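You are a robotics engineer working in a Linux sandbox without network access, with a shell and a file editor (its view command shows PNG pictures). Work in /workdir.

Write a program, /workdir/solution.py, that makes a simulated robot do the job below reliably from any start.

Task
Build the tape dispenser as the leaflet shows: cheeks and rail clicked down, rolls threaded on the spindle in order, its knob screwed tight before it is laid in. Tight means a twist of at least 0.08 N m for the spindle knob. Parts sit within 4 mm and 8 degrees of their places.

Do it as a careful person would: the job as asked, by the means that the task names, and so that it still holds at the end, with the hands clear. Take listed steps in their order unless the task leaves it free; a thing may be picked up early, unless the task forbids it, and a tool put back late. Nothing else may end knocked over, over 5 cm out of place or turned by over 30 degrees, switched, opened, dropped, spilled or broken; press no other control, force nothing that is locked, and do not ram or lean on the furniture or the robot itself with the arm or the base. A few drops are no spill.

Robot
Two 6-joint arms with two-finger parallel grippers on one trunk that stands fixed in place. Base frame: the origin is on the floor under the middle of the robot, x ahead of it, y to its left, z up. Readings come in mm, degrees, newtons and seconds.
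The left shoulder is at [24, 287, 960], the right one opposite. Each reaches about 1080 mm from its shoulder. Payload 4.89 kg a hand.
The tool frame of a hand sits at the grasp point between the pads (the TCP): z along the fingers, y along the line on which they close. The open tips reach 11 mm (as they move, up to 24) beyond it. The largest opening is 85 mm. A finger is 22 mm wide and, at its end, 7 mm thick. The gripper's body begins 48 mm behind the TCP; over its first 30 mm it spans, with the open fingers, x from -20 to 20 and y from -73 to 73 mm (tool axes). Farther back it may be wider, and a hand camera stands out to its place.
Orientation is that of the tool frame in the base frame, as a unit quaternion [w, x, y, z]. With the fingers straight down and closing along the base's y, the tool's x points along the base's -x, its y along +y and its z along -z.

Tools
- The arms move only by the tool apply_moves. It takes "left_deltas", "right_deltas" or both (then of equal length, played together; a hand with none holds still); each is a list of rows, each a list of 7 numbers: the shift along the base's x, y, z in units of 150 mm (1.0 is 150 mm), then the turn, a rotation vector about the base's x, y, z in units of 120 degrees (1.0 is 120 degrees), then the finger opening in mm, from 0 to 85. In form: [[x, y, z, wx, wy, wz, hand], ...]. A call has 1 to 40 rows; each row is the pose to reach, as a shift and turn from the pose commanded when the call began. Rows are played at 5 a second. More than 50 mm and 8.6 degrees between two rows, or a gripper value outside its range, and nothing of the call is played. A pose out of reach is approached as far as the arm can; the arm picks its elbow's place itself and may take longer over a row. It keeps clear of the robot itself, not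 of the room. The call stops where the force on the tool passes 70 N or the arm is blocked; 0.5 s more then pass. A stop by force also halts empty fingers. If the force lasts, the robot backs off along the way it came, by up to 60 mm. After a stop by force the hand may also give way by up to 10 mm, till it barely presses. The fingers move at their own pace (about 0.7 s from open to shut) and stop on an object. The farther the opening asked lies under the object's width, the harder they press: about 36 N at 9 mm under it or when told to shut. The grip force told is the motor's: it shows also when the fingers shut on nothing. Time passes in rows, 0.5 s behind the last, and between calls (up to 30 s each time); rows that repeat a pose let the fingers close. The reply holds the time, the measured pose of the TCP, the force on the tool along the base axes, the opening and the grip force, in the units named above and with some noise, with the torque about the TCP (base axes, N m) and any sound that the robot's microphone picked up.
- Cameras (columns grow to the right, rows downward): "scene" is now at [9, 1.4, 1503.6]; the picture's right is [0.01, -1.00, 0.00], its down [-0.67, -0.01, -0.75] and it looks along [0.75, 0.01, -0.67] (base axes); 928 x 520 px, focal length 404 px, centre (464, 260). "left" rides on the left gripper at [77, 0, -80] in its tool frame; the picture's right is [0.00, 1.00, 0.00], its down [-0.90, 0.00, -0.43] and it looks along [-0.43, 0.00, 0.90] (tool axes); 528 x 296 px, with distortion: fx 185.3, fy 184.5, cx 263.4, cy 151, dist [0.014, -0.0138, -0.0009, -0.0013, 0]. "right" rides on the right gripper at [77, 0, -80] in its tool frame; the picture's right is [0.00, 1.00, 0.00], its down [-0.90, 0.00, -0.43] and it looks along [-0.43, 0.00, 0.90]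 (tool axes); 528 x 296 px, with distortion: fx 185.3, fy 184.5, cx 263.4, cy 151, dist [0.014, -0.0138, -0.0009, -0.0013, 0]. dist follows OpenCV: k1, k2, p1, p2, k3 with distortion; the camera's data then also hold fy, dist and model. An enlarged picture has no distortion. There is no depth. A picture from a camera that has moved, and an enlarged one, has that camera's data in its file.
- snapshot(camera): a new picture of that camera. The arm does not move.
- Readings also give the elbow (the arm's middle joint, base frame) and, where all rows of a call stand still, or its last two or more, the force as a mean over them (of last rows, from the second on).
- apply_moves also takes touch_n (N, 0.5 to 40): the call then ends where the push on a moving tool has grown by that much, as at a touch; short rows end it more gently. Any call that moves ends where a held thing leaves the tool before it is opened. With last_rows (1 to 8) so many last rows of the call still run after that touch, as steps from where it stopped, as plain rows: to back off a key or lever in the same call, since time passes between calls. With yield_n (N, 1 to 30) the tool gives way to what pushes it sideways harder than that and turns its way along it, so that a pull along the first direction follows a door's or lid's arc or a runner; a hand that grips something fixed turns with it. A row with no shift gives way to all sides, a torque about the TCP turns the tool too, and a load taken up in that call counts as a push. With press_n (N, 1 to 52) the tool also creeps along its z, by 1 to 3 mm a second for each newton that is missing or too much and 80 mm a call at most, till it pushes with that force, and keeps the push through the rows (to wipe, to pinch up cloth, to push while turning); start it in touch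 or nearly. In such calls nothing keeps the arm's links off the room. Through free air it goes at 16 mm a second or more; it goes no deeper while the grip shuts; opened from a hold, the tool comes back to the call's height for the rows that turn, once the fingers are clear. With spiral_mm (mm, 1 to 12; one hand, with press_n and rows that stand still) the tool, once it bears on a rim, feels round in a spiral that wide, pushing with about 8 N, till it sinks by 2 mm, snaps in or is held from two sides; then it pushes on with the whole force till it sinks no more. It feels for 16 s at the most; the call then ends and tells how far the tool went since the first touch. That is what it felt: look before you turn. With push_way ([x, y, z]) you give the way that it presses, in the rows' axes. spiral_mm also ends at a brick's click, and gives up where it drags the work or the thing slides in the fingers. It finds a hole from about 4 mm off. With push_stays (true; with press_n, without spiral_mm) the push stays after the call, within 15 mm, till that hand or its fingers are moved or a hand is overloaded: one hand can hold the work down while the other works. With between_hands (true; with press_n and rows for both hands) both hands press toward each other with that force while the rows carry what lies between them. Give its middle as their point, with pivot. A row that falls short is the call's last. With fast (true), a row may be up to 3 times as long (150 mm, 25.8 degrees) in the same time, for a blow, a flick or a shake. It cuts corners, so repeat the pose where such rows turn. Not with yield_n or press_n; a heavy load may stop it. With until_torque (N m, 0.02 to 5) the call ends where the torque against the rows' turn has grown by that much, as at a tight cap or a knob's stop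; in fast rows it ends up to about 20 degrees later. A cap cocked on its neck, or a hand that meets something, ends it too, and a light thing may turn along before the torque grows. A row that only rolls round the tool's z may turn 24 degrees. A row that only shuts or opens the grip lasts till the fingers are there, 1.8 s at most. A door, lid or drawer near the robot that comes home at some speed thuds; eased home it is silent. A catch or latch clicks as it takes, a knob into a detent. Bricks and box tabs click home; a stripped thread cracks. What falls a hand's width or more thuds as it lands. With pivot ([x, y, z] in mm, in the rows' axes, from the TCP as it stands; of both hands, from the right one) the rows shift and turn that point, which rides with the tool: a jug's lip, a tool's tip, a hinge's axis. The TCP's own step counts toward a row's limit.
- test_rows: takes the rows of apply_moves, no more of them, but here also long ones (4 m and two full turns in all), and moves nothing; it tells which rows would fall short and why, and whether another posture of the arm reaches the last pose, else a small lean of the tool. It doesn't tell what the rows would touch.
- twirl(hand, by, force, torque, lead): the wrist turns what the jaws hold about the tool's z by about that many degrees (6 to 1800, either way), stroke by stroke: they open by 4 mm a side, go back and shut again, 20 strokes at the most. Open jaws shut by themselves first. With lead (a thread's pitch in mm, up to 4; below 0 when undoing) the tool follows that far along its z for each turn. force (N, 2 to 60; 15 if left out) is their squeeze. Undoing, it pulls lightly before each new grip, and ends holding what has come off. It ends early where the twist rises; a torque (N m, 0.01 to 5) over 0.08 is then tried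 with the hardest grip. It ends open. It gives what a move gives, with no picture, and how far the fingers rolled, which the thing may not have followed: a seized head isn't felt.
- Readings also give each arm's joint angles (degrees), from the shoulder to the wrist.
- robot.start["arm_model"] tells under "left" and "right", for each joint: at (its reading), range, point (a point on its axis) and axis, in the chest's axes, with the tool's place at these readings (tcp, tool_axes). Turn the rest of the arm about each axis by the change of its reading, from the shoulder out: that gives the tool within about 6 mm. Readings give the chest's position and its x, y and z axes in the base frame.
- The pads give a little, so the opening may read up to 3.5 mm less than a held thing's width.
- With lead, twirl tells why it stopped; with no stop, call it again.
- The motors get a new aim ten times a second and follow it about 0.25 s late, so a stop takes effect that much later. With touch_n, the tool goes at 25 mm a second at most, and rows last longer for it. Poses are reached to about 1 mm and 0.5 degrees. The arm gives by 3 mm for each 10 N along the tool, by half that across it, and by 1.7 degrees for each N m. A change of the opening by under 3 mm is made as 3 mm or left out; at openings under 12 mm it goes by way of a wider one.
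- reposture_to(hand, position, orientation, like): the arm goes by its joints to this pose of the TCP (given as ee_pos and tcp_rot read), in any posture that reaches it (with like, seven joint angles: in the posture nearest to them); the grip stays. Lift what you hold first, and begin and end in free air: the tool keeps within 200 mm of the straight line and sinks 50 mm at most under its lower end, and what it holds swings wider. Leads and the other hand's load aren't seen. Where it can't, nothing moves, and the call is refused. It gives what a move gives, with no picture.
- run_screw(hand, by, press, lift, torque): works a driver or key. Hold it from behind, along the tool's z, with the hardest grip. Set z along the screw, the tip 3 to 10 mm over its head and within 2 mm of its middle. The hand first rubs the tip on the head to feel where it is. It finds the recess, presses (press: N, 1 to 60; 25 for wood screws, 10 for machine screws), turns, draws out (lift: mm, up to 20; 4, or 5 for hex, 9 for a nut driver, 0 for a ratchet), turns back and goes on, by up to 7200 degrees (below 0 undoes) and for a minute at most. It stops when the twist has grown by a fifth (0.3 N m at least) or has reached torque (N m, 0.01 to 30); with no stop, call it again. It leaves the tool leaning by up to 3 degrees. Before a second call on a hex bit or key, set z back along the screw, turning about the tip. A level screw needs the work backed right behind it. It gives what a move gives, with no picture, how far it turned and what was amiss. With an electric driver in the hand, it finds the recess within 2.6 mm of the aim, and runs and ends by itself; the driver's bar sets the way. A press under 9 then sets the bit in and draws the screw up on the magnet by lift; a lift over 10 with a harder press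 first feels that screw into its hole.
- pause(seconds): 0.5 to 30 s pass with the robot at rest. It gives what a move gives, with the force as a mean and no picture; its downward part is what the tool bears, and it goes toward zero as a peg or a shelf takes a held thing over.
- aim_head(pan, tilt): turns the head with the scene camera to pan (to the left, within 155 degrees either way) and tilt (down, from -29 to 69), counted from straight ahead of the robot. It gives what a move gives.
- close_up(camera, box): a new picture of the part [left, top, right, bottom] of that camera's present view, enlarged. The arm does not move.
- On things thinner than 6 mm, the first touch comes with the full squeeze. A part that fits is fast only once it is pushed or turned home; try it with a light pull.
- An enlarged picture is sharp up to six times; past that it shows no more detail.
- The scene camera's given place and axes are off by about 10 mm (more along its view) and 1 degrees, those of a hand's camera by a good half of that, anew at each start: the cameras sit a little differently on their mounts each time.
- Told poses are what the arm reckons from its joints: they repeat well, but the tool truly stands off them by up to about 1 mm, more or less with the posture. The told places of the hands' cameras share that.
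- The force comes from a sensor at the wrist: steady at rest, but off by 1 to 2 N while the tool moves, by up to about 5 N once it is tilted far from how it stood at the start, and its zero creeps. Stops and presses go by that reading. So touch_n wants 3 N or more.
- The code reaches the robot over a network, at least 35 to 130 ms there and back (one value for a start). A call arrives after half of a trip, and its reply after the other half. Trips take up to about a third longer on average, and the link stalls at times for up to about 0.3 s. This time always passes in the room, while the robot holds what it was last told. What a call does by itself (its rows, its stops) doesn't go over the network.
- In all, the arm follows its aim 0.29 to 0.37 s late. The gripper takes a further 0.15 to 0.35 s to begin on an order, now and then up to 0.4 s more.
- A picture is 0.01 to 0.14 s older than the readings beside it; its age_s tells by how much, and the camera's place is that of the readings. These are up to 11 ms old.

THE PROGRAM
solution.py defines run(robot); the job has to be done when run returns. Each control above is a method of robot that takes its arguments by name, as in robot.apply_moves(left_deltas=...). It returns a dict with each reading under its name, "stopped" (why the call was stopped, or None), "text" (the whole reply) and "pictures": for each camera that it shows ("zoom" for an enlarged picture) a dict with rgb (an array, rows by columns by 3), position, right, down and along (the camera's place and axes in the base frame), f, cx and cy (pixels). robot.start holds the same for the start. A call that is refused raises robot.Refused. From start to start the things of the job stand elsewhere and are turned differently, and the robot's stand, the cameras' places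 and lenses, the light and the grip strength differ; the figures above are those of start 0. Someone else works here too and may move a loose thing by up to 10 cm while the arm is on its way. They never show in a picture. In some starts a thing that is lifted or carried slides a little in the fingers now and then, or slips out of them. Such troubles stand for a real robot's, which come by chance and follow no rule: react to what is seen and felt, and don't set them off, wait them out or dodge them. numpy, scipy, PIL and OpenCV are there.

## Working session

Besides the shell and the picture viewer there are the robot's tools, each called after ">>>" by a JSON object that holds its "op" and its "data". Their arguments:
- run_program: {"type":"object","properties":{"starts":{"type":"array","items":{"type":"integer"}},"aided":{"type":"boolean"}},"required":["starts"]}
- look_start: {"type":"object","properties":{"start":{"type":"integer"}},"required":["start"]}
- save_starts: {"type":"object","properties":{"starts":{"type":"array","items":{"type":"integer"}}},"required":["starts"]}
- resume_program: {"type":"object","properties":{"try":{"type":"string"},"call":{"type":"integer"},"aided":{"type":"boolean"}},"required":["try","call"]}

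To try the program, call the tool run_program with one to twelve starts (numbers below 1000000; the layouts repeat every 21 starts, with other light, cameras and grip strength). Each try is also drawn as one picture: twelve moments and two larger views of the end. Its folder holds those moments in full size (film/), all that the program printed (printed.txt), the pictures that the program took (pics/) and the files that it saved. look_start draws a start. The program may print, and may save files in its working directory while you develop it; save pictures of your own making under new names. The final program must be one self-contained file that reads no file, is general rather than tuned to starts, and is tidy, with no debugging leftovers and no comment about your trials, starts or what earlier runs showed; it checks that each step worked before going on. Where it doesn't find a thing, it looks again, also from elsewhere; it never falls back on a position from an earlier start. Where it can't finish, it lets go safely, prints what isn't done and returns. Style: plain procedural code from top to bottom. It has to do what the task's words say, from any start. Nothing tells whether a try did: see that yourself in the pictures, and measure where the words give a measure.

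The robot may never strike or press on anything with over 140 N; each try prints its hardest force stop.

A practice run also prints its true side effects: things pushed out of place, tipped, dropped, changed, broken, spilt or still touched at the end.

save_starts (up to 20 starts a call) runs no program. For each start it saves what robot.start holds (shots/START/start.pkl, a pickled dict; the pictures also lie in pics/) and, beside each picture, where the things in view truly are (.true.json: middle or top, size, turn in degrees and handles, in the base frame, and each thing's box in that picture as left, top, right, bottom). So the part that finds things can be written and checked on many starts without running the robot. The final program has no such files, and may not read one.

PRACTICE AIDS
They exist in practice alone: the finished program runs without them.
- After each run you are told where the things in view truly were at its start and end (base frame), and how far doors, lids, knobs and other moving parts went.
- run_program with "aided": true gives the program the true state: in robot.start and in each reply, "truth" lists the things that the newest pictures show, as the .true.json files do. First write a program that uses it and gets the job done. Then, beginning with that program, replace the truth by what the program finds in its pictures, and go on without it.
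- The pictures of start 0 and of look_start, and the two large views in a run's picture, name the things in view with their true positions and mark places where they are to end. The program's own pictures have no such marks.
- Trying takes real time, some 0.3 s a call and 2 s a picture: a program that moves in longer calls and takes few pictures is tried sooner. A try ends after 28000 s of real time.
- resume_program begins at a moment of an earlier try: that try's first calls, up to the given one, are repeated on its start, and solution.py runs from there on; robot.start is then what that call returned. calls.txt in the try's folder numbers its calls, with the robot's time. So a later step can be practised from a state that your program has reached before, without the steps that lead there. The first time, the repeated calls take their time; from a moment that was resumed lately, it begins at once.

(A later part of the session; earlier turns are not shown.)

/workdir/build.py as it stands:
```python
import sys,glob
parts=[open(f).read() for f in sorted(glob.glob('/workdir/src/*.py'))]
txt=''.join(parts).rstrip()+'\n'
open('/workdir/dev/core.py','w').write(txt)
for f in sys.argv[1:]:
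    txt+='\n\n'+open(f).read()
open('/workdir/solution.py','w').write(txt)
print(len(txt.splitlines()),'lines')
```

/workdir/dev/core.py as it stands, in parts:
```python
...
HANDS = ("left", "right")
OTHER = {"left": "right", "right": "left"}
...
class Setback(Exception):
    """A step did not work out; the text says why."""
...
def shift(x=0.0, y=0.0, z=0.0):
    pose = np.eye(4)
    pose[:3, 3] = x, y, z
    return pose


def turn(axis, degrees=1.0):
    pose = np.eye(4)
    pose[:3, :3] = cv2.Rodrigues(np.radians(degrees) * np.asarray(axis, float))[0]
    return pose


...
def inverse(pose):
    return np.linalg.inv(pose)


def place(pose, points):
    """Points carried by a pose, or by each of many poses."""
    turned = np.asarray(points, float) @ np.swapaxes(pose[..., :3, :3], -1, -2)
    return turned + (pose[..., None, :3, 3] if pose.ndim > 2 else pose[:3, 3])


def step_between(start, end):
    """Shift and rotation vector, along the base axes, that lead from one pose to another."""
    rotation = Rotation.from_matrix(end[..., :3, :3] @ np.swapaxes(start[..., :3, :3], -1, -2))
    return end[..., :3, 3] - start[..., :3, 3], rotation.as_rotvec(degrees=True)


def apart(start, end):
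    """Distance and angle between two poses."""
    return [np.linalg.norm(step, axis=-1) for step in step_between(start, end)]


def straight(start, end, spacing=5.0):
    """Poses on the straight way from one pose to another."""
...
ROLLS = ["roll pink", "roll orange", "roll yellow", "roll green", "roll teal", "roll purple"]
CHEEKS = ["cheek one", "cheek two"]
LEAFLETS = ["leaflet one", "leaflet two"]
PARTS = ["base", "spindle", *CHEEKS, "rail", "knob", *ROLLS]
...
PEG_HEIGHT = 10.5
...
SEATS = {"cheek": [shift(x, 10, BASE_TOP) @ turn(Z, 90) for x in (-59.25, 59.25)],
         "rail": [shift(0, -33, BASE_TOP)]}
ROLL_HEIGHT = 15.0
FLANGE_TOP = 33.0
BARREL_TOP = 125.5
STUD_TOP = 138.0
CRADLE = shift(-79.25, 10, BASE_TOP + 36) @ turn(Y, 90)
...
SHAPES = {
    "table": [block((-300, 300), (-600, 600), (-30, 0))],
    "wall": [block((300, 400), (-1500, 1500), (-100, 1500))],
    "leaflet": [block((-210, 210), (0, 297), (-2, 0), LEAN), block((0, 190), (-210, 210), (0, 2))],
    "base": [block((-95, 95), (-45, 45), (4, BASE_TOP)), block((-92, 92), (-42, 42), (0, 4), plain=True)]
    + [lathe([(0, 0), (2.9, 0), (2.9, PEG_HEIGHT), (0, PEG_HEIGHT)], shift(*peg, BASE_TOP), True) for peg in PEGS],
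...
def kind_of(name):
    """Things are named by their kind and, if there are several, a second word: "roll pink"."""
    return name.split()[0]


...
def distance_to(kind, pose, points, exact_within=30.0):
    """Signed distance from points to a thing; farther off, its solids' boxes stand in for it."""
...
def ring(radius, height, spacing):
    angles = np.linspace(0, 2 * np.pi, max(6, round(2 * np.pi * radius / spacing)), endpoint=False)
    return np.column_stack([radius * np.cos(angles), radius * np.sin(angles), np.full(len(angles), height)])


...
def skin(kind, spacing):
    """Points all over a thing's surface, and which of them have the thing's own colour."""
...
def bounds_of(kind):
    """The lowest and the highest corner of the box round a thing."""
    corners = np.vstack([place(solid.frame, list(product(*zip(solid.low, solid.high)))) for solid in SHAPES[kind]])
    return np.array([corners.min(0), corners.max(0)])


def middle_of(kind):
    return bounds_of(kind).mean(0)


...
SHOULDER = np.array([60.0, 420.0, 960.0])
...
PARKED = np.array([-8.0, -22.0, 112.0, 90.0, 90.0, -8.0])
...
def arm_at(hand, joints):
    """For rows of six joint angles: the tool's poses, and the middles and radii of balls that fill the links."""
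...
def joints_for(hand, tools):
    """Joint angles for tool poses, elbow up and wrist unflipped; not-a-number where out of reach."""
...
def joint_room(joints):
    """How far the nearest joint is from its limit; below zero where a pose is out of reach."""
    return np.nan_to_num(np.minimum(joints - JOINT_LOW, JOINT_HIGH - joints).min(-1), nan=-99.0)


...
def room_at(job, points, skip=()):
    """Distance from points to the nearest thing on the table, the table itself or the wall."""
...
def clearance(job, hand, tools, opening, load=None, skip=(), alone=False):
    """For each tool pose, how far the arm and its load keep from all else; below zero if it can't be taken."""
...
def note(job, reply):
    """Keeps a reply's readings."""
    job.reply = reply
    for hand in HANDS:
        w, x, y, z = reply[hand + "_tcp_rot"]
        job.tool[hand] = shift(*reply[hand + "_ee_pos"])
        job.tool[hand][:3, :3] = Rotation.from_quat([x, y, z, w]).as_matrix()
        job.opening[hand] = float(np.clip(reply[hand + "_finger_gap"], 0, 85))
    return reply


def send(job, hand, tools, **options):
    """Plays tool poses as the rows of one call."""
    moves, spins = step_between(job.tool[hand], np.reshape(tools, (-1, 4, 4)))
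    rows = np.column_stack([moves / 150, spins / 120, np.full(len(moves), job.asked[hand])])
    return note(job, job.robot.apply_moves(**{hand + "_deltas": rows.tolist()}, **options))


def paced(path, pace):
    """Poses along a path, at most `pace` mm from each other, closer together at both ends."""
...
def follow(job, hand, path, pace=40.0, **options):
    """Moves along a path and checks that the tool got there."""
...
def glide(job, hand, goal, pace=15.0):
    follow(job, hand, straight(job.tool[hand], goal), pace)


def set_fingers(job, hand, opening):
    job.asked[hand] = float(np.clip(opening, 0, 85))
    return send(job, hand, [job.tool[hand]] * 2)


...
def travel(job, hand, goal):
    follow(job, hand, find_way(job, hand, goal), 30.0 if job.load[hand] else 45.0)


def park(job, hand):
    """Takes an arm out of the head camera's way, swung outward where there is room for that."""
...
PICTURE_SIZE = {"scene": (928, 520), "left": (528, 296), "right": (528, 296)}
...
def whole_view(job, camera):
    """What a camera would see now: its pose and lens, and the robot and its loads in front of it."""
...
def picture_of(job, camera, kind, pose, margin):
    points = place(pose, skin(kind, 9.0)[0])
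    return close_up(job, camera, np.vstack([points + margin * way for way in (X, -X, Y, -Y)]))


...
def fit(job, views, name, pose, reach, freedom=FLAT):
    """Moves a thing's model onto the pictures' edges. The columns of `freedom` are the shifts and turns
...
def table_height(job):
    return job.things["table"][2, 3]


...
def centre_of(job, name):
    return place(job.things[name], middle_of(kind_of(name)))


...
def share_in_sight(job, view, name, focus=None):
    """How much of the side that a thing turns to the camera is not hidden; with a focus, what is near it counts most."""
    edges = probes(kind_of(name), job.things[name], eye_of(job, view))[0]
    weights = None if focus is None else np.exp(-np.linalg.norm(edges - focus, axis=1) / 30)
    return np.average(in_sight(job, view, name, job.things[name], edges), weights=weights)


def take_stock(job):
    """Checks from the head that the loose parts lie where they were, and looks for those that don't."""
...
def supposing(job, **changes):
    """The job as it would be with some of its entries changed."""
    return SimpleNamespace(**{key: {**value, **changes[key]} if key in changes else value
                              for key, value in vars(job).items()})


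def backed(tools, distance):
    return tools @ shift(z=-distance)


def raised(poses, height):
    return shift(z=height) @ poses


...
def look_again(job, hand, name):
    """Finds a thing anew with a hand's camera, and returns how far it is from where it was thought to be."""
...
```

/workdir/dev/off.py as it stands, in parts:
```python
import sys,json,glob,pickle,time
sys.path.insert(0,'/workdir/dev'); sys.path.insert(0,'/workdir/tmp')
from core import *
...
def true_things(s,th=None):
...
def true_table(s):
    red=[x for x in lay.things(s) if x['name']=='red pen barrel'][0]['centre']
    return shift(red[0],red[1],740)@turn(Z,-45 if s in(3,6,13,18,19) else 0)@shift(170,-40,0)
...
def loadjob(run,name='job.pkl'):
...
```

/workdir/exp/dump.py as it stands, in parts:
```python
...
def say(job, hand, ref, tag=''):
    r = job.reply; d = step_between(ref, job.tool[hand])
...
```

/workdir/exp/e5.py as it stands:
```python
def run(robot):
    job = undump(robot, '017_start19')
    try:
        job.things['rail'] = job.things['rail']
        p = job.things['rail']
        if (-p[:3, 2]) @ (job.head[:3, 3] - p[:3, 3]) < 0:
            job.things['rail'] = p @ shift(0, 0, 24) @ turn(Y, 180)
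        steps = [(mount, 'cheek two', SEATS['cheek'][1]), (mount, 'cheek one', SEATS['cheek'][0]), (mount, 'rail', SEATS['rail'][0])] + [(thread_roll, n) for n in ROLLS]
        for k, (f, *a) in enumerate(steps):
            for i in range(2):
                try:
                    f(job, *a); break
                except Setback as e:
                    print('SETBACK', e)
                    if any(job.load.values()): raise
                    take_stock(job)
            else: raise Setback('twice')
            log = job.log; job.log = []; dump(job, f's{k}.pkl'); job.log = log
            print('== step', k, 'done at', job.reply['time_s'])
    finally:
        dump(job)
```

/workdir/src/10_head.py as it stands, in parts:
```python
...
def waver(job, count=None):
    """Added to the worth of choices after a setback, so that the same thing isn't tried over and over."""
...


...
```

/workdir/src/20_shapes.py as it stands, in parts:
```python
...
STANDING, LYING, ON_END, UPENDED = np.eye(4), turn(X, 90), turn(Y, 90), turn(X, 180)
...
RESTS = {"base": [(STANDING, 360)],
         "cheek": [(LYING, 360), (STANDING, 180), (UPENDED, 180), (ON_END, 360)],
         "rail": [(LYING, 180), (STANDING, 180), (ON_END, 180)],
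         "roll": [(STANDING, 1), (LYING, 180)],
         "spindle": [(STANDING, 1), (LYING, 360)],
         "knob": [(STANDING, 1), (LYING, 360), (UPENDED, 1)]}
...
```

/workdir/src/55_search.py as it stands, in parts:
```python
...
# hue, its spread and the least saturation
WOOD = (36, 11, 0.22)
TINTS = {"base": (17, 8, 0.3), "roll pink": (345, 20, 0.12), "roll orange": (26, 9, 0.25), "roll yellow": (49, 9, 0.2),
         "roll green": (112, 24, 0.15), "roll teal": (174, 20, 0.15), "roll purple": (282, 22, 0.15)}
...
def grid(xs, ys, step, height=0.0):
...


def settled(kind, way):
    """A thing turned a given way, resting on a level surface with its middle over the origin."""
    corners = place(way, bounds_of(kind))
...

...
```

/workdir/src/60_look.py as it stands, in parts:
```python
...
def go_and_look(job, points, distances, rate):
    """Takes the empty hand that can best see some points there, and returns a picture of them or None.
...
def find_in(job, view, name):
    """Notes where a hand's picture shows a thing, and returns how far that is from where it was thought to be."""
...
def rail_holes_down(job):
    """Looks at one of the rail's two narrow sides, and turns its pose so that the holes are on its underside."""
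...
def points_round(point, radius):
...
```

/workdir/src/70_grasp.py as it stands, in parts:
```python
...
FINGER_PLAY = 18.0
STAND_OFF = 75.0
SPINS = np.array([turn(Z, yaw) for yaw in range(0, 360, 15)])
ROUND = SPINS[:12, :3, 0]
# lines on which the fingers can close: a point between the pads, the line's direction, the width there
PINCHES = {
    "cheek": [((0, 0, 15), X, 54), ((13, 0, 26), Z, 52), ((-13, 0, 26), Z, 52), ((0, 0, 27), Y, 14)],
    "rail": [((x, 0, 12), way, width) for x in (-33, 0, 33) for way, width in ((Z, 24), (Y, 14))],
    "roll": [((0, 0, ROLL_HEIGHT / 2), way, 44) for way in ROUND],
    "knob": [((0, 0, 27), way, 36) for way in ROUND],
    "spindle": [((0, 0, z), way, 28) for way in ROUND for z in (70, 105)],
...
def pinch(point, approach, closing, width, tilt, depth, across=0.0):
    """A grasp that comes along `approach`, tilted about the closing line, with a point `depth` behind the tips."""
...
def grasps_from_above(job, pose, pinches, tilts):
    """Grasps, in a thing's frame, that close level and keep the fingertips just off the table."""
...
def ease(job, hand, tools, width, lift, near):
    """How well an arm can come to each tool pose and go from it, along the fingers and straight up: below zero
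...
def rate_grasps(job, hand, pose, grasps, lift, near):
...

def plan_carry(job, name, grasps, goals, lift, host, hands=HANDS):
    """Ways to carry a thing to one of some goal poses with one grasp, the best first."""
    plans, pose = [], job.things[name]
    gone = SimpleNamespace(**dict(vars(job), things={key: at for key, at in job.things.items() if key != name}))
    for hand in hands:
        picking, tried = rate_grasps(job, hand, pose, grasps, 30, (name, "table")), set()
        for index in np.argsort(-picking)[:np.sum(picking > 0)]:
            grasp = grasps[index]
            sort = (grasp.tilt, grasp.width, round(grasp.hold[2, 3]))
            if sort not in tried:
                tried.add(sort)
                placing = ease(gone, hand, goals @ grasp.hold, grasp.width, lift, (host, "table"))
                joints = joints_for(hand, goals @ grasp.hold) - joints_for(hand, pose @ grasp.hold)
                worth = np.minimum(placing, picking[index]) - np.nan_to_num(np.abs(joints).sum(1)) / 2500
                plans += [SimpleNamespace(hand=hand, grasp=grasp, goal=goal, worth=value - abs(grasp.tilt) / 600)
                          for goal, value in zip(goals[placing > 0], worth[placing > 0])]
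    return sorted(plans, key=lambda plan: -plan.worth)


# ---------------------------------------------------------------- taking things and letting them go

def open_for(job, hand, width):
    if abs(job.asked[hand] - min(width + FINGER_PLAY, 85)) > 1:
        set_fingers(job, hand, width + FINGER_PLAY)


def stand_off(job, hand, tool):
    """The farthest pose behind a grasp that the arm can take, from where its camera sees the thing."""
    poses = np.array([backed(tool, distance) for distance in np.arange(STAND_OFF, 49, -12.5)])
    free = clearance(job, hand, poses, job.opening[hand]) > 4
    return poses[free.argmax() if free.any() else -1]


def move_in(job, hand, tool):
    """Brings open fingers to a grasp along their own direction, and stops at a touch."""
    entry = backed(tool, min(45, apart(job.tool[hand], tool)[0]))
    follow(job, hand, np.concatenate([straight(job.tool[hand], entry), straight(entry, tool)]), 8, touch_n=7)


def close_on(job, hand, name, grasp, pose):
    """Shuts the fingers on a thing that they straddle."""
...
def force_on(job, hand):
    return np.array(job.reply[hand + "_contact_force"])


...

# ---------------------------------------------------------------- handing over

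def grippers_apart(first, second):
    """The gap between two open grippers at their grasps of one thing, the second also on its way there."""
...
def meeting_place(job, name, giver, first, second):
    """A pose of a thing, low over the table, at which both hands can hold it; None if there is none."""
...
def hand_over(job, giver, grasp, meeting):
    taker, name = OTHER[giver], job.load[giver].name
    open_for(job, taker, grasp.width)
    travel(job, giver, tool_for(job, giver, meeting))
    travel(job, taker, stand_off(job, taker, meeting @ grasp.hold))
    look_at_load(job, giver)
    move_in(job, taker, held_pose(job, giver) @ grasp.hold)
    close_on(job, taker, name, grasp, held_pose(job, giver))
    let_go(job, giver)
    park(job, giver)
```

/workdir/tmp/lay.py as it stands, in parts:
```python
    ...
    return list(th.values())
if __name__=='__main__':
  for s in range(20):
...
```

```bash
cd /workdir && python - <<'E'
p='src/70_grasp.py'; s=open(p).read()
a=s.index('def plan_carry'); b=s.index('# ---------------------------------------------------------------- handing over')
s=s[:a]+'''def plan_carry(job, name, grasps, goals, lift, host, hands=HANDS):
    """Ways to carry a thing to one of some goal poses with one grasp, the best first.
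    Of grasps that differ only by a turn of the thing, just the handiest one is tried."""
    plans, pose, middle = [], job.things[name], middle_of(kind_of(name))
    gone = supposing(job, things={name: None})
    for hand in hands:
        picking, tried = rate_grasps(job, hand, pose, grasps, 30, (name, "table", "base")), set()
        for index in np.argsort(-picking)[:np.sum(picking > 0)]:
            grasp = grasps[index]
            sort = (grasp.tilt, grasp.width, round(grasp.hold[2, 3]), round(np.linalg.norm(grasp.hold[:3, 3] - middle)))
            if sort not in tried:
                tried.add(sort)
                placing = ease(gone, hand, goals @ grasp.hold, grasp.width, lift, (host, "table"))
                joints = joints_for(hand, goals @ grasp.hold) - joints_for(hand, pose @ grasp.hold)
                worth = np.minimum(placing, picking[index]) - np.nan_to_num(np.abs(joints).sum(1)) / 2500
                worth += waver(job) - abs(grasp.tilt) / 600
                plans += [SimpleNamespace(hand=hand, grasp=grasp, goal=goal, worth=value)
                          for goal, value in zip(goals[placing > 0], worth[placing > 0])]
    return sorted(plans, key=lambda plan: -plan.worth)


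def best(plans):
    return max(plans, key=lambda plan: plan.worth, default=None)


# ---------------------------------------------------------------- taking things and letting them go

def open_for(job, hand, width):
    if abs(job.asked[hand] - min(width + FINGER_PLAY, 85)) > 1:
        set_fingers(job, hand, width + FINGER_PLAY)


def stand_off(job, hand, tool):
    """The farthest pose behind a grasp that the arm can take, from where its camera sees the thing."""
    poses = np.array([backed(tool, distance) for distance in np.arange(STAND_OFF, 49, -12.5)])
    free = clearance(job, hand, poses, job.opening[hand]) > 4
    return poses[free.argmax() if free.any() else -1]


def move_in(job, hand, tool):
    """Brings open fingers to a grasp along their own direction, and stops at a touch."""
    entry = backed(tool, min(45, apart(job.tool[hand], tool)[0]))
    follow(job, hand, np.concatenate([straight(job.tool[hand], entry), straight(entry, tool)]), 8, touch_n=7)


def reach_for(job, hand, name, grasp):
    """Puts the open fingers round a thing, looking at it on the way and again when they are there."""
    open_for(job, hand, grasp.width)
    travel(job, hand, stand_off(job, hand, job.things[name] @ grasp.hold))
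    look_again(job, hand, name)
    move_in(job, hand, job.things[name] @ grasp.hold)
    if look_again(job, hand, name) > 2:
        move_in(job, hand, job.things[name] @ grasp.hold)


def shut_on(job, hand, name, grasp):
    """Shuts the fingers on a thing that they straddle. A single roll is a card tube and is held lightly."""
    set_fingers(job, hand, grasp.width - (4 if name in ROLLS else 14))
    gap = job.opening[hand]
    if abs(gap - grasp.width) > 5 or is_empty(job, hand):
        open_for(job, hand, max(gap, grasp.width))
        raise Setback(f"the fingers closed to {gap:.0f} mm at the {name}")


def is_empty(job, hand):
    return job.opening[hand] < job.asked[hand] + 1.3


def grip(job, hand, name, grasp, pose):
    """Makes a thing between the fingers the hand's load; the pads centre it."""
    seen = inverse(job.tool[hand]) @ pose
    shut_on(job, hand, name, grasp)
    job.load[hand] = SimpleNamespace(name=name, grip=shift(y=inverse(grasp.hold)[1, 3] - seen[1, 3]) @ seen,
                                     width=grasp.width)
    job.things.pop(name, None)


def take(job, hand, name, grasp):
    reach_for(job, hand, name, grasp)
    grip(job, hand, name, grasp, job.things[name])
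    glide(job, hand, raised(job.tool[hand], 25), 10)


def held_pose(job, hand):
    return job.tool[hand] @ job.load[hand].grip


def tool_for(job, hand, pose):
    """The tool pose that brings a hand's load to a pose."""
    return pose @ inverse(job.load[hand].grip)


def check_load(job, hand):
    if is_empty(job, hand):
        raise Setback(f"the {job.load[hand].name} slipped out of the {hand} hand")


def look_at_load(job, hand):
    """Finds how a held thing sits between the pads: it can slide there and turn about the closing line."""
    check_load(job, hand)
    load, pose, tool = job.load[hand], held_pose(job, hand), job.tool[hand]
    freedom, middle = np.zeros((6, 4)), shift(*middle_of(kind_of(load.name)))
    freedom[:3, :3], freedom[3:, 3] = tool[:3, :3], tool[:3, 1]
    view = picture_of(job, hand, kind_of(load.name), pose, 10)
    fits = [fit(job, [view], load.name, pose, reach, freedom) for reach in (3, 6, 10, 15)]
    found = max(fits, key=lambda found: found.support - apart(pose @ middle, found.pose @ middle) @ np.array([4, 3]) / 1000)
    job.log.append((load.name, [view], pose, found.pose, dict(SHAPES)))
    print("in hand", load.name, round(found.support, 2), round(job.opening[hand], 1),
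          np.round(np.ravel(step_between(load.grip @ middle, inverse(tool) @ found.pose @ middle)), 1)[[0, 1, 2, 4]])
    load.grip = inverse(tool) @ found.pose


def let_go(job, hand):
    """Opens the fingers and draws them back."""
    job.load[hand] = None
    open_for(job, hand, job.opening[hand])
    glide(job, hand, backed(job.tool[hand], 50), 12)


def feel_to(job, hand, tool, touch):
    """Moves the tool straight to a pose till the force on it grows by `touch`. Tells whether it did."""
    poses = paced(straight(job.tool[hand], tool), 4.5)
    for batch in np.array_split(poses, len(poses) // 39 + 1):
        stopped = send(job, hand, [*batch, batch[-1]], touch_n=touch)["stopped"]
        if stopped and "as much as was asked" not in stopped:
            raise Setback(f"the {hand} arm was stopped: {stopped}")
        if stopped:
            return True
    return False


def height_over(job, hand, goal):
    """How far the middle of a hand's load is above its place in a goal pose."""
    middle = middle_of(kind_of(job.load[hand].name))
    return place(held_pose(job, hand), middle)[2] - place(goal, middle)[2]


def lower(job, hand, goal):
    """Lowers the load straight to a pose till it touches, and returns how high above the pose it does."""
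    touched = feel_to(job, hand, raised(tool_for(job, hand, goal), -7), 4)
    check_load(job, hand)
    print("touch", touched, round(height_over(job, hand, goal), 1))
    return height_over(job, hand, goal) if touched else -np.inf


def upward_force(job, hand):
    return note(job, job.robot.pause(seconds=0.5))[hand + "_contact_force"][2]


def press(job, hand, force, **options):
    """Pushes straight down till the wrist reads a force, and tells whether something clicked."""
    heard = send(job, hand, [job.tool[hand]] * 10, press_n=float(force), push_way=[0, 0, -1], **options).get("heard")
    say(job, hand, job.tool[hand], f"press {force:.0f}")
    return any(sound in str(heard) for sound in ("snap", "click"))


def bear(job, hand, force):
    """Raises or lowers the springy arm, which is in touch, so that the wrist reads about this force."""
    for _ in range(2):
        send(job, hand, [raised(job.tool[hand], GIVE * (upward_force(job, hand) - force))] * 3)


'''+s[b:]
s=s.replace("STAND_OFF = 75.0\n","STAND_OFF = 75.0\nGIVE = 0.45\n")
a=s.index('    close_on(job, taker')
s=s[:a]+'''    grip(job, taker, name, grasp, held_pose(job, giver))
    let_go(job, giver)
    park(job, giver)
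'''
open(p,'w').write(s)
E
cat > src/75_arrange.py <<'E'
# ---------------------------------------------------------------- making room

def grasps_of(job, name, pose):
    """Grasps by which a loose part can be carried. Rolls lift the spindle along only once the knob is on."""
    if name == "spindle" and "knob" not in job.loose:
        return grasps_from_above(job, pose, PINCHES["rolls"], range(-90, 91, 15))
    pinches = PINCHES[kind_of(name)]
    if name == "spindle":
        stack = FLANGE_TOP + ROLL_HEIGHT * sum(roll not in job.loose for roll in ROLLS)
        pinches = [(point, way, width) for point, way, width in pinches if point[2] > stack + 18]
    return grasps_from_above(job, pose, pinches, (-60, -45, -30, -15, 0, 15, 30, 45, 60))


def free_spots(job, name, near):
    """A few spots on the table, in easy reach of both hands, with room round them for a thing and the fingers."""
    spots = place(job.things["table"], grid((-230, 50), (-480, 480), 20))
    room = room_at(job, spots + 12 * Z, ("table", name)) - np.ptp(bounds_of(kind_of(name)), axis=0).max() / 2
    stretch = np.linalg.norm(spots[:, None, :2] - SHOULDER[:2] * [[1, 1], [1, -1]], axis=2)
    worth = (np.minimum(room, 70) / 70 - np.maximum(stretch.max(1) - 760, 0) / 300
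             - np.maximum(480 - stretch.min(1), 0) / 200 - np.linalg.norm(spots[:, :2] - near[:2], axis=1) / 2500)
    worth, chosen = np.where(room > 8, worth, -np.inf), []
    while len(chosen) < 6 and worth.max() > -np.inf:
        chosen.append(spots[worth.argmax()])
        worth[np.linalg.norm(spots - chosen[-1], axis=1) < 65] = -np.inf
    return chosen


def ways_to_rest(job, name):
    """The handy ways to set a part down, the handiest first. Rolls would fall off a lying spindle without its knob."""
    kind = kind_of(name)
    count = 1 if name == "spindle" and "knob" in job.loose and ROLLS[0] not in job.loose else 2
    return [settled(kind, way) for way, _ in RESTS[kind][:count]]


def poses_at(spots, way):
    return np.array([shift(*spot) @ spin @ way for spot in spots for spin in SPINS[::2]]).reshape(-1, 4, 4)


def put(job, hand, goal):
    """Sets the load down on the table."""
    name = job.load[hand].name
    travel(job, hand, tool_for(job, hand, raised(goal, 35)))
    look_at_load(job, hand)
    glide(job, hand, tool_for(job, hand, raised(goal, 30)))
    if lower(job, hand, goal) == -np.inf:
        raise Setback(f"the {name} found nothing to stand on")
    job.things[name] = goal
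    let_go(job, hand)
    park(job, hand)


def set_down(job, hand):
    """Gets rid of a load at the nearest free spot."""
    load, here = job.load[hand], held_pose(job, hand)
    spots = free_spots(job, load.name, here[:3, 3])
    for rise, way in product((0, 8), ways_to_rest(job, load.name)):
        goals = poses_at(spots, way)
        rating = ease(job, hand, raised(goals, rise) @ inverse(load.grip), load.width, 35, ("table",))
        if rating.max(initial=0) > 0:
            distance, angle = apart(here, goals)
            worth = rating - distance / 800 - angle / 300 + waver(job, len(goals))
            return put(job, hand, goals[np.where(rating > 0, worth, -np.inf).argmax()])
    raise Setback(f"there is no place for the {load.name}")


def plan_moving(job, name, helps):
    """A way to take a part to a free spot. Returns one that `helps` the job on, if there is one."""
    pose, plans = job.things[name], []
    spots = [spot for spot in free_spots(job, name, pose[:3, 3])]
    for way in ways_to_rest(job, name):
        grasps = grasps_of(job, name, pose)
        if way[2, :3] @ pose[2, :3] < 0.9:
            grasps += grasps_of(job, name, raised(way, table_height(job)))
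        tried = []
        for plan in plan_carry(job, name, grasps, poses_at(spots, way), 35, "table") if spots and grasps else []:
            marks = place(plan.goal, [(0, 0, 0), (0, 0, 60), (0 if SHAPES[kind_of(name)][0].round else 60, 0, 0)])
            if len(tried) < 6 and all(np.abs(marks - other).max() > 45 for other in tried):
                tried.append(marks)
                if helps(supposing(job, things={name: plan.goal})):
                    return plan
                plans.append(plan)
    return plans[0] if plans else None


def move_aside(job, name, helps, waiting=()):
    plan = arrange(job, [name], lambda job: plan_moving(job, name, helps), (*waiting, name))
    print("move aside", name, plan.hand, plan.grasp.tilt, np.round(plan.goal[:3, 3]), np.round(plan.goal[2, :3]))
    take(job, plan.hand, name, plan.grasp)
    put(job, plan.hand, plan.goal)


def without(job, names):
    return supposing(job, things=dict.fromkeys(names))


def arrange(job, names, planner, waiting=()):
    """Returns a planner's plan for a part and its host. While there is none, a part that is in the way is moved
    off, or else the part itself is brought to a handier place. Parts that are `waiting` for this stay put."""
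    for _ in range(5):
        missing = [name for name in names if name not in job.things]
        if missing:
            raise Setback(f"the {missing[0]} is nowhere to be seen")
        plan = planner(job)
        if plan:
            return plan
        gaps = {other: min(distance_to(kind_of(name), job.things[name], centre_of(job, other)[None])[0] for name in names)
                for other in job.loose if other in job.things and other not in (*names, *waiting, "base")}
        others = [other for other in sorted(gaps, key=gaps.get) if gaps[other] < 260]
        if others and planner(without(job, others)):
            count = next(count for count in range(1, len(others) + 1) if planner(without(job, others[:count])))
            move_aside(job, others[count - 1], lambda job: planner(without(job, others[:count - 1])), (*waiting, *names))
        elif names[0] not in waiting:
            move_aside(job, names[0], lambda job: planner(without(job, others)), waiting)
        else:
            break
    raise Setback(f"there is no way to handle the {names[0]}")


E
cat > src/80_steps.py <<'E'
# ---------------------------------------------------------------- the steps of the leaflet

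TIGHT = 0.15


def attach(job, name, host, seat):
    """A part that is in its place counts as a piece of its host from then on."""
    SHAPES[host] = SHAPES[host] + [
        SimpleNamespace(**dict(vars(solid), frame=seat @ solid.frame, plain=solid.plain or name not in ROLLS))
        for solid in SHAPES[kind_of(name)]]
    skin.cache_clear()
    bounds_of.cache_clear()
    job.loose.remove(name)
    job.things.pop(name, None)
    job.seats[name] = host, seat


def hover_over(job, hand, host, seat, height):
    """Holds the load over its seat on a host, after a close look at both from there or from beside it."""
    above = tool_for(job, hand, raised(job.things[host] @ seat, height))
    offsets = np.vstack([np.zeros(3), ring(45, 0, 35), ring(70, 0, 55)])
    poses = np.array([shift(*offset) @ above for offset in offsets])
    room = clearance(job, hand, poses, job.opening[hand], job.load[hand])
    trials = [supposing(job, tool={hand: pose}) for pose in poses]
    focus = place(above @ job.load[hand].grip, middle_of(kind_of(job.load[hand].name)))
    sight = np.array([share_in_sight(trial, whole_view(trial, hand), host, focus) for trial in trials])
    worth = sight - np.linalg.norm(offsets, axis=1) / 500 - 2 * (room < min(room[0] - 1, 10)) + waver(job, len(poses)) / 2
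    travel(job, hand, poses[worth.argmax()])
    look_at_load(job, hand)
    look_again(job, hand, host)
    glide(job, hand, tool_for(job, hand, raised(job.things[host] @ seat, height)))


def bring_down(job, hand, host, seat, height, slack, rim=0.0, leeway=np.zeros(3)):
    """Lowers the load into its seat, and returns how far above the seat it rests: no more than `slack`. If it lands
    on a rim below the height `rim`, it feels round for the hole. Further tries are shifted by `leeway` either way."""
    name = job.load[hand].name
    job.seats[name] = host, seat
    for share in (0, 1, -1):
        hover_over(job, hand, host, shift(*share * leeway) @ seat, height)
        goal, free = job.things[host] @ shift(*share * leeway) @ seat, upward_force(job, hand)
        above = lower(job, hand, goal)
        if slack < above < rim:
            press(job, hand, free + 10, spiral_mm=4)
            check_load(job, hand)
            above = height_over(job, hand, goal)
        if -7 < above < slack:
            return above, free
        if feel_to(job, hand, raised(job.tool[hand], height - height_over(job, hand, goal)), 9):
            break
        job.setbacks += 1
    raise Setback(f"the {name} does not go into its place")


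def top_grasps(kind):
    """Grasps of a cheek or the rail by its faces, from above when it stands."""
    points = {"cheek": [(0, 0, 27)], "rail": [(x, 0, 15) for x in (-24, -12, 0, 12, 24)]}[kind]
    return [pinch(point, -Z, sign * Y, 14, tilt, 9) for point, sign, tilt in product(points, (1, -1), range(-45, 46, 15))]


def free_seats(job, name):
    """The poses on the base that a cheek or the rail may still take, each either way round."""
    taken = [seat for other, (_, seat) in job.seats.items() if other not in job.loose]
    return np.array([seat @ turn(Z, yaw) for seat in SEATS[kind_of(name)] for yaw in (0, 180)
                     if all(apart(seat, other)[0] > 1 for other in taken)])


def plan_mounting(job, name):
    """Chooses a seat for a cheek or the rail, and the hand and grasp that set it there. A part that doesn't
    stand is picked up by the other hand and handed over."""
    pose, kind, plans = job.things[name], kind_of(name), []
    goals, seconds = job.things["base"] @ free_seats(job, name), top_grasps(kind)
    if pose[2, 2] > 0.9:
        return best(plan_carry(job, name, seconds, goals, 30, "base"))
    firsts = grasps_from_above(job, pose, PINCHES[kind], range(-45, 46, 15))
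    gaps = np.array([[grippers_apart(first, second) for second in seconds] for first in firsts])
    for hand in HANDS:
        picking = rate_grasps(job, OTHER[hand], pose, firsts, 30, (name, "table", "base"))
        for goal in goals if picking.max() > 0 else []:
            placing = rate_grasps(without(job, [name]), hand, goal, seconds, 30, ("base",))
            worst = np.minimum(np.minimum.outer(picking, placing), (gaps - 3) / 5)
            for i, j in np.argwhere(worst > 0):
                first, second = firsts[i], seconds[j]
                awkward = abs(first.tilt) / 400 + abs(second.tilt) / 150 + abs(second.hold[0, 3]) / 100
                plans.append(SimpleNamespace(hand=hand, grasp=second, goal=goal, first=first,
                                             worth=worst[i, j] - awkward + waver(job)))
    for plan in sorted(plans, key=lambda plan: -plan.worth)[:12]:
        plan.meeting = meeting_place(job, name, OTHER[plan.hand], plan.first, plan.grasp)
        if plan.meeting is not None:
            return plan
    return None


def press_with_fingertips(job, hand, grasp, goal):
    """Where the grip can't push hard enough, the shut fingertips press on top of the part; then it is gripped again."""
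    name = job.load[hand].name
    job.things[name] = goal
    let_go(job, hand)
    set_fingers(job, hand, 0)
    x = np.copysign(13, -grasp.hold[0, 2]) if name in CHEEKS else 0
    across = np.clip(-grasp.tilt, -9, 9)
    tips = goal @ pinch((x, 0, bounds_of(kind_of(name))[1, 2]), -Z, grasp.hold[:3, 1], 0, grasp.tilt, 0, across).hold
    follow(job, hand, np.concatenate([straight(job.tool[hand], raised(tips, 25)), straight(raised(tips, 25), raised(tips, 12))]), 12, touch_n=7)
    free = upward_force(job, hand)
    if feel_to(job, hand, raised(tips, -5), 4):
        clicked = press(job, hand, free + 30) or press(job, hand, free + 42)
        bear(job, hand, free)
    glide(job, hand, raised(tips, 25))
    reach_for(job, hand, name, grasp)
    grip(job, hand, name, grasp, job.things[name])


def mount(job, name):
    """Clicks a cheek or the rail down on its pegs, and tries it with a light pull."""
    if name == "rail":
        arrange(job, [name], lambda job: True)
        if not rail_holes_down(job):
            move_aside(job, name, lambda job: True)
            raise Setback("the rail's holes could not be seen")
    plan = arrange(job, [name, "base"], lambda job: plan_mounting(job, name))
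    hand, seat = plan.hand, inverse(job.things["base"]) @ plan.goal
    print(name, hand, plan.grasp.tilt, round(plan.worth, 2))
    if hasattr(plan, "meeting"):
        take(job, OTHER[hand], name, plan.first)
        hand_over(job, OTHER[hand], plan.grasp, plan.meeting)
    else:
        take(job, hand, name, plan.grasp)
    _, free = bring_down(job, hand, "base", seat, 24, 7, PEG_HEIGHT + 4)
    clicked = any(press(job, hand, free + force) for force in (14, 19, 23))
    bear(job, hand, free)
    check_load(job, hand)
    if not clicked:
        press_with_fingertips(job, hand, plan.grasp, job.things["base"] @ seat)
    slack = upward_force(job, hand)
    send(job, hand, [raised(job.tool[hand], 2.5)] * 3)
    pull = slack - upward_force(job, hand)
    print("pull", round(pull, 1))
    if pull < 2.5:
        raise Setback(f"the {name} is not fast")
    bear(job, hand, slack)
    attach(job, name, "base", seat)
    let_go(job, hand)


def plan_holding(job, turner):
    """How the other hand holds the rolls down from the side while one hand turns the knob; None if it can't."""
    spindle, holder = job.things["spindle"], OTHER[turner]
    turning = spindle @ shift(z=BARREL_TOP) @ SPINS[::3] @ pinch(PINCHES["knob"][0][0], -Z, X, 36, 0, 10).hold
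    room = clearance(job, turner, turning, 54, None, ("spindle",), True)
    if spindle[2, 2] < 0.9 or np.sum(room > -99) < 6 or room[room > -99].min() < 10:
        return None
    sides = grasps_from_above(job, spindle, PINCHES["rolls"], (-90, -75, -60, -45, 45, 60, 75, 90))
    ratings = rate_grasps(job, holder, spindle, sides, 0, ("spindle", "table"))
    for tool in turning[room > -99]:
        good, trial = np.flatnonzero(ratings > 0), supposing(job, tool={turner: tool}, opening={turner: 46})
        ways = np.array([backed(spindle @ sides[index].hold, back) for index in good for back in (0, 50)])
        gaps = clearance(trial, holder, ways, 62, None, job.things).reshape(-1, 2).min(1)
        ratings[good] = np.minimum(ratings[good], (gaps - 4) / 15)
    worth = np.where(ratings > 0, ratings + waver(job, len(sides)), 0)
    return SimpleNamespace(hand=turner, side=sides[worth.argmax()], worth=ratings.max()) if worth.max() > 0 else None


def stand_spindle(job):
    """Sees to it that the bare spindle stands where both hands will have room to screw the knob on."""
    def suits(job):
        cleared = without(job, ROLLS + ["knob"])
        return any(plan and plan.worth > 0.3 for plan in (plan_holding(cleared, hand) for hand in HANDS))

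    arrange(job, ["spindle"], suits)


def thread_roll(job, name):
    seat = shift(z=FLANGE_TOP + ROLL_HEIGHT * ROLLS.index(name))
    lift = STUD_TOP + 10 - seat[2, 3]

    def plan_threading(job):
        grasps = grasps_from_above(job, job.things[name], PINCHES["roll"], (-45, -30, -15, 0, 15, 30, 38, 45, 52))
        upright = job.things[name][2, 2] > 0.9
        return upright and best(plan_carry(job, name, grasps, job.things["spindle"] @ seat @ SPINS, lift, "spindle"))

    if name == ROLLS[0]:
        stand_spindle(job)
    hand = None
    if not {name, "spindle"} <= job.things.keys() or apart(job.things[name], job.things["spindle"] @ seat)[0] > 5:
        plan = arrange(job, [name, "spindle"], plan_threading)
        hand, way = plan.hand, inverse(job.things["spindle"]) @ plan.goal
        print(name, hand, plan.grasp.tilt, round(plan.worth, 2))
        take(job, hand, name, plan.grasp)
        bring_down(job, hand, "spindle", way, lift, 7)
    attach(job, name, "spindle", seat)
    TINTS["spindle"] = ANY_COLOUR
    if hand:
        let_go(job, hand)


def plan_screwing(job):
    """Chooses the hand that brings and turns the knob, and how the other one holds the rolls down meanwhile."""
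    plans, seats = [], job.things["spindle"] @ shift(z=BARREL_TOP) @ SPINS
    trial = job if "knob" in job.loose else supposing(job, things={"knob": seats[0]})
    tops = grasps_from_above(job, trial.things["knob"], PINCHES["knob"], [0])
    for hand in HANDS if trial.things["knob"][2, 2] > 0.9 else []:
        carries = plan_carry(trial, "knob", tops, seats, 35, "spindle", [hand])
        holding = plan_holding(without(job, ["knob"]), hand) if carries else None
        if holding:
            plan = min(carries, key=lambda plan: abs(joints_for(hand, plan.goal @ plan.grasp.hold)[0, 5]))
            plan.side, plan.worth = holding.side, min(plan.worth, holding.worth)
            plans.append(plan)
    return best(plans)


def screw_knob(job):
    """One hand presses the rolls on the spindle's flange, so that it can't turn, while the other screws the knob tight."""
    loose = "knob" in job.loose
    plan = arrange(job, ["knob", "spindle"] if loose else ["spindle"], plan_screwing)
    turner, holder, seat = plan.hand, OTHER[plan.hand], inverse(job.things["spindle"]) @ plan.goal
    print("knob", turner, plan.side.tilt, round(plan.worth, 2))
    if loose:
        take(job, turner, "knob", plan.grasp)
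    else:
        open_for(job, turner, plan.grasp.width)
    travel(job, turner, raised(plan.goal, 25) @ plan.grasp.hold)
    reach_for(job, holder, "spindle", plan.side)
    shut_on(job, holder, "spindle", plan.side)
    free = upward_force(job, holder)
    press(job, holder, free + 20, push_stays=True)
    if loose:
        bring_down(job, turner, "spindle", seat, 22, 9.5, STUD_TOP - BARREL_TOP + 3)
        attach(job, "knob", "spindle", seat)
        job.load[turner] = None
    else:
        move_in(job, turner, job.things["spindle"] @ seat @ raised(plan.grasp.hold, 3))
    for _ in range(4):
        stopped = note(job, job.robot.twirl(hand=turner, by=1440, lead=1.0, torque=TIGHT))["stopped"]
        say(job, turner, job.tool[turner], "twirl")
        job.asked[turner] = job.opening[turner]
        if stopped:
            break
    goal = job.things["spindle"] @ seat
    view = picture_of(job, turner, "knob", goal, 10)
    found = fit(without(job, ["spindle"]), [view], "knob", raised(goal, 3), 7, np.eye(6)[:, [2]])
    job.log.append(("knob", [view], goal, found.pose, dict(SHAPES)))
    print("knob proud", round(found.pose[2, 3] - goal[2, 3], 1), round(found.support, 2))
    glide(job, turner, raised(job.tool[turner], 40))
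    bear(job, holder, free)
    let_go(job, holder)
    if "torque asked" not in str(stopped):
        raise Setback(f"the knob did not get tight: {stopped}")


def lay_in(job):
    """Lays the spindle into the cheeks' slots, and checks with a hand's camera that it lies there."""
    def plan_laying(job):
        grasps = grasps_of(job, "spindle", job.things["spindle"])
        return best(plan_carry(job, "spindle", grasps, job.things["base"] @ CRADLE @ SPINS, 36, "base"))

    if not lies_in_cradle(job):
        plan = arrange(job, ["spindle", "base"], plan_laying)
        hand, seat = plan.hand, inverse(job.things["base"]) @ plan.goal
        print("lay in", hand, plan.grasp.tilt, round(plan.worth, 2))
        take(job, hand, "spindle", plan.grasp)
        bring_down(job, hand, "base", seat, 42, 5, leeway=2.5 * X)
        job.things["spindle"] = job.things["base"] @ seat
        let_go(job, hand)
    for name in ("base", "spindle"):
        view = go_and_look(job, points_round(centre_of(job, name), 110), (170, 240),
                           lambda view: share_in_sight(job, view, name) - 0.2)
        find_in(job, view or picture_of(job, "scene", name, job.things[name], 20), name)
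    if not lies_in_cradle(job):
        raise Setback("the spindle does not lie in its slots")


def lies_in_cradle(job):
    if not {"base", "spindle"} <= job.things.keys():
        return False
    necks = [(0, 0, 20), (0, 0, BARREL_TOP + 13)]
    print("cradle", np.round(place(inverse(job.things["base"] @ CRADLE) @ job.things["spindle"], necks) - necks, 1).tolist())
    return np.abs(place(job.things["spindle"], necks) - place(job.things["base"] @ CRADLE, necks)).max() < 5


E
cat > src/90_run.py <<'E'
# ---------------------------------------------------------------- the whole job

ATTEMPTS = 5


def withdraw(job, hand):
    """Takes a hand out from among the parts, wherever a setback left it. A load that is held back stays there."""
    load = job.load[hand]
    if load and feel_to(job, hand, raised(job.tool[hand], 15), 9):
        job.things[load.name], job.load[hand] = held_pose(job, hand), None
    if job.load[hand] or job.tool[hand][2, 3] > table_height(job) + 220:
        return
    if job.reply[hand + "_finger_force"] > 5 and job.opening[hand] > 3:
        open_for(job, hand, job.opening[hand])
    ways = [straight(job.tool[hand], end, 10) for end in (backed(job.tool[hand], 50), raised(job.tool[hand], 50))]
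    way = max(ways, key=lambda way: np.minimum(clearance(job, hand, way, job.opening[hand]), 10).sum())
    follow(job, hand, way, 10, touch_n=15)


def recover(job):
    """Brings the hands back empty after a setback, and finds out where things are now."""
    note(job, job.robot.pause(seconds=1.5))
    for hand in HANDS:
        if job.load[hand] and is_empty(job, hand):
            job.last_seen[job.load[hand].name], job.load[hand] = job.tool[hand][:3, 3], None
    for hand in sorted(HANDS, key=lambda hand: bool(job.load[hand])):
        withdraw(job, hand)
    for hand in sorted(HANDS, key=lambda hand: bool(job.load[hand])):
        if job.load[hand]:
            set_down(job, hand)
        else:
            park(job, hand)
    take_stock(job)


def persist(job, step, *names):
    """Does a step, with a few more tries after setbacks. Tells whether it got done."""
    job.setbacks = 0
    for attempt in range(ATTEMPTS):
        try:
            if attempt and job.clutter is not False:
                recover(job)
            step(job, *names)
            return True
        except (Setback, job.robot.Refused) as trouble:
            print(f"Setback: {trouble}.")
            job.setbacks += 1
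    return False


def begin(robot):
    job = SimpleNamespace(robot=robot, tool={}, opening={}, asked=dict.fromkeys(HANDS, 85.0), load=dict.fromkeys(HANDS),
                          things={}, clutter=None, loose=list(PARTS), seats={}, last_seen={}, searched=[], log=[],
                          mounts={camera: np.eye(4) for camera in PICTURE_SIZE}, lenses=robot.start["pictures"],
                          setbacks=0, chance=np.random.default_rng(0))
    note(job, robot.start)
    return job


STEPS = ([(f"click {name} down", mount, name) for name in CHEEKS + ["rail"]]
         + [(f"thread {name} on", thread_roll, name) for name in ROLLS]
         + [("screw the knob tight", screw_knob), ("lay the spindle in", lay_in)])


E
sed -i 's/^WOOD = (36, 11, 0.22)/WOOD = (36, 11, 0.22)\nANY_COLOUR = (0, 180, 0.15)/' src/55_search.py
cat > dev/dry.py <<'E'
"""kinematic dry run: perfect robot, truth for vision"""
import sys; sys.path.insert(0,'/workdir/dev')
from off import *
import core, copy
class Robot:
    class Refused(Exception): pass
    def __init__(s,job): s.job=job; s.rows=0; s.fz=0; s.width={h:0 for h in HANDS}
    def reply(s,**k):
        j=s.job; r={'stopped':None,'text':'','time_s':s.rows/5}
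        for h in HANDS:
            q=Rotation.from_matrix(j.tool[h][:3,:3]).as_quat()
            r.update({h+'_ee_pos':j.tool[h][:3,3],h+'_tcp_rot':[q[3],*q[:3]],h+'_finger_gap':max(j.asked[h],s.width[h]),h+'_finger_force':0,h+'_contact_force':[0,0,0]})
        r.update(k); return r
    def pause(s,seconds): return s.reply()
    def twirl(s,hand,**k):
        s.job.asked[hand]=52; return s.reply(stopped='torque asked')
    def apply_moves(s,left_deltas=None,right_deltas=None,**k):
        h='left' if left_deltas else 'right'; rows=np.array(left_deltas or right_deltas); s.rows+=len(rows)+3
        assert len(rows)<=40
        d=np.diff(np.vstack([np.zeros(7),rows]),axis=0); assert np.linalg.norm(d[:,:3],axis=1).max()*150<50.01
        T=s.job.tool[h]; Ts=np.array([shift(*(T[:3,3]+r[:3]*150))@turn(r[3:6]*120)@shift(*-T[:3,3])@T for r in rows])
        assert apart(np.concatenate([[T],Ts[:-1]]),Ts)[1].max()<8.6
        jr=joint_room(joints_for(h,Ts)).min()
        if jr<-3: print('   !! joint room',h,round(jr))
        s.job.tool[h]=Ts[-1]
        if s.job.asked[h]>s.width[h]: s.width[h]=0
        return s.reply(heard='snap')
base0=loadjob('017_start0')
def scene(s,jit=0):
    job=SimpleNamespace(tool={h:arm_at(h,PARKED)[0][0] for h in HANDS},opening={h:85. for h in HANDS},asked={h:85. for h in HANDS},load={h:None for h in HANDS},
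        things={},clutter=base0.clutter,mounts={c:np.eye(4) for c in PICTURE_SIZE},lenses=base0.lenses,loose=list(PARTS),seats={},last_seen={},searched=[],log=[],setbacks=0,chance=np.random.default_rng(0),done=[])
    if s==19: j=loadjob('017_start19'); job.things=dict(j.things); job.clutter=j.clutter
    else:
        T=true_table(s)@shift(-8,0,0); t=true_things(s); job.things={'table':T,'wall':T,'leaflet one':T@shift(70,-297,0),'leaflet two':T@shift(78,255,0)}
        job.things.update({{'cheek 1':'cheek one','cheek 2':'cheek two'}.get(k,k):v for k,v in t.items()})
        try: j=loadjob(f'017_start{s}'); job.things.update({n:j.things[n] for n in LEAFLETS})
        except FileNotFoundError: pass
    job.robot=Robot(job); note(job,job.robot.reply()); return job
def stub():
    core.look_again=lambda job,hand,name:0
    core.find_in=lambda job,view,name:0
    core.look_at_load=lambda job,hand:None
    core.say=lambda *a:None
    core.close_up=lambda job,c,p:whole_view(job,c)
    core.fit=lambda job,v,n,pose,*a:SimpleNamespace(pose=pose,support=1)
    def ts(job):
        for h in HANDS: park(job,h)
    core.take_stock=ts
    so=core.shut_on
    def shut(job,hand,name,grasp): job.robot.width[hand]=grasp.width; so(job,hand,name,grasp)
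    core.shut_on=shut
    def lower(job,hand,goal): glide(job,hand,tool_for(job,hand,goal)); return 0
    core.lower=lower
    fz=[0]
    def uf(job,hand): fz[0]-=3; return fz[0]
    core.upward_force=uf; core.bear=lambda *a:None; core.press=lambda *a,**k:True
    rh=core.rail_holes_down
    class Seen(Exception): pass
    def holes(job):
        def fi(*a): raise Seen
        core.find_in=fi
        try: return rh(job)
        except Seen:
            if job.flip and job.things['rail'][2,2]<.5: job.things['rail']=job.things['rail']@shift(z=24)@UPENDED; job.flip=0
            return True
        finally: core.find_in=lambda job,view,name:0
    core.rail_holes_down=holes
    out=[]
    def pr(*a):
        t=' '.join(map(str,a))
        if t.startswith(('move','Setback','drag')): print('   ',t,flush=True)
        elif t.startswith(('cheek','rail','roll','knob l','knob r','lay')): out.append(t.replace('roll ','').replace('left','L').replace('right','R').replace('cheek ',''))
    core.print=pr; return out
if __name__=='__main__':
    out=stub(); S0=dict(SHAPES)
    for a in sys.argv[1:]:
        s=int(a.rstrip('f')); SHAPES.update(S0); skin.cache_clear(); bounds_of.cache_clear(); out.clear()
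        job=scene(s); job.flip=a.endswith('f'); t0=time.time(); ok=True; print(a)
        for title,step,*names in core.STEPS:
            ok=core.persist(job,step,*names) and core.persist(job,core.take_stock)
            if not ok: print('    FAILED',title); break
        print('   ','OK' if ok else '--',round(time.time()-t0),'s cpu',round(job.robot.rows/5),'s |',' | '.join(out),flush=True)
E
python build.py exp/dump.py && time python dev/dry.py 19
```

```text
2027 lines
19
    move aside spindle left -15 [788. 173. 739.] [0. 0. 1.]
    move aside spindle left 0 [731. 173. 739.] [0. 0. 1.]
    move aside spindle left 0 [731. 173. 739.] [0. 0. 1.]
    move aside spindle left 0 [731. 173. 739.] [0. 0. 1.]
    move aside spindle left 0 [731. 173. 739.] [0. 0. 1.]
    Setback: there is no way to handle the spindle.
    move aside spindle left 0 [731. 173. 739.] [0. 0. 1.]
    move aside spindle left -15 [731. 173. 739.] [0. 0. 1.]
    move aside spindle left -30 [731. 173. 739.] [0. 0. 1.]
    move aside spindle right 30 [731. 173. 739.] [0. 0. 1.]
    move aside spindle right -30 [731. 173. 739.] [0. 0. 1.]
    Setback: there is no way to handle the spindle.
    move aside spindle left -30 [731. 173. 739.] [0. 0. 1.]
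    move aside spindle left 45 [731. 173. 739.] [0. 0. 1.]
    move aside spindle right -30 [731. 173. 739.] [0. 0. 1.]
    move aside spindle left 15 [731. 173. 739.] [0. 0. 1.]
    move aside spindle right 30 [731. 173. 739.] [0. 0. 1.]
    Setback: there is no way to handle the spindle.
    move aside spindle left -15 [731. 173. 739.] [0. 0. 1.]
    move aside spindle right -30 [731. 173. 739.] [0. 0. 1.]
    move aside spindle left -30 [731. 173. 739.] [0. 0. 1.]
    move aside spindle left 45 [731. 173. 739.] [0. 0. 1.]
    move aside spindle right -30 [731. 173. 739.] [0. 0. 1.]
    Setback: there is no way to handle the spindle.
    move aside spindle right -45 [731. 173. 739.] [0. 0. 1.]
    move aside spindle left 30 [731. 173. 739.] [0. 0. 1.]
    move aside spindle left -45 [731. 173. 739.] [0. 0. 1.]
    move aside spindle right 30 [731. 173. 739.] [0. 0. 1.]
    move aside spindle left -30 [731. 173. 739.] [0. 0. 1.]
    Setback: there is no way to handle the spindle.
    FAILED thread roll pink on
    -- 85 s cpu 725 s | one R 0 0.89 | two R 0 0.86 | rail R 0 0.92
real	1m25.735s
user	1m25.739s
sys	0m0.116s
```

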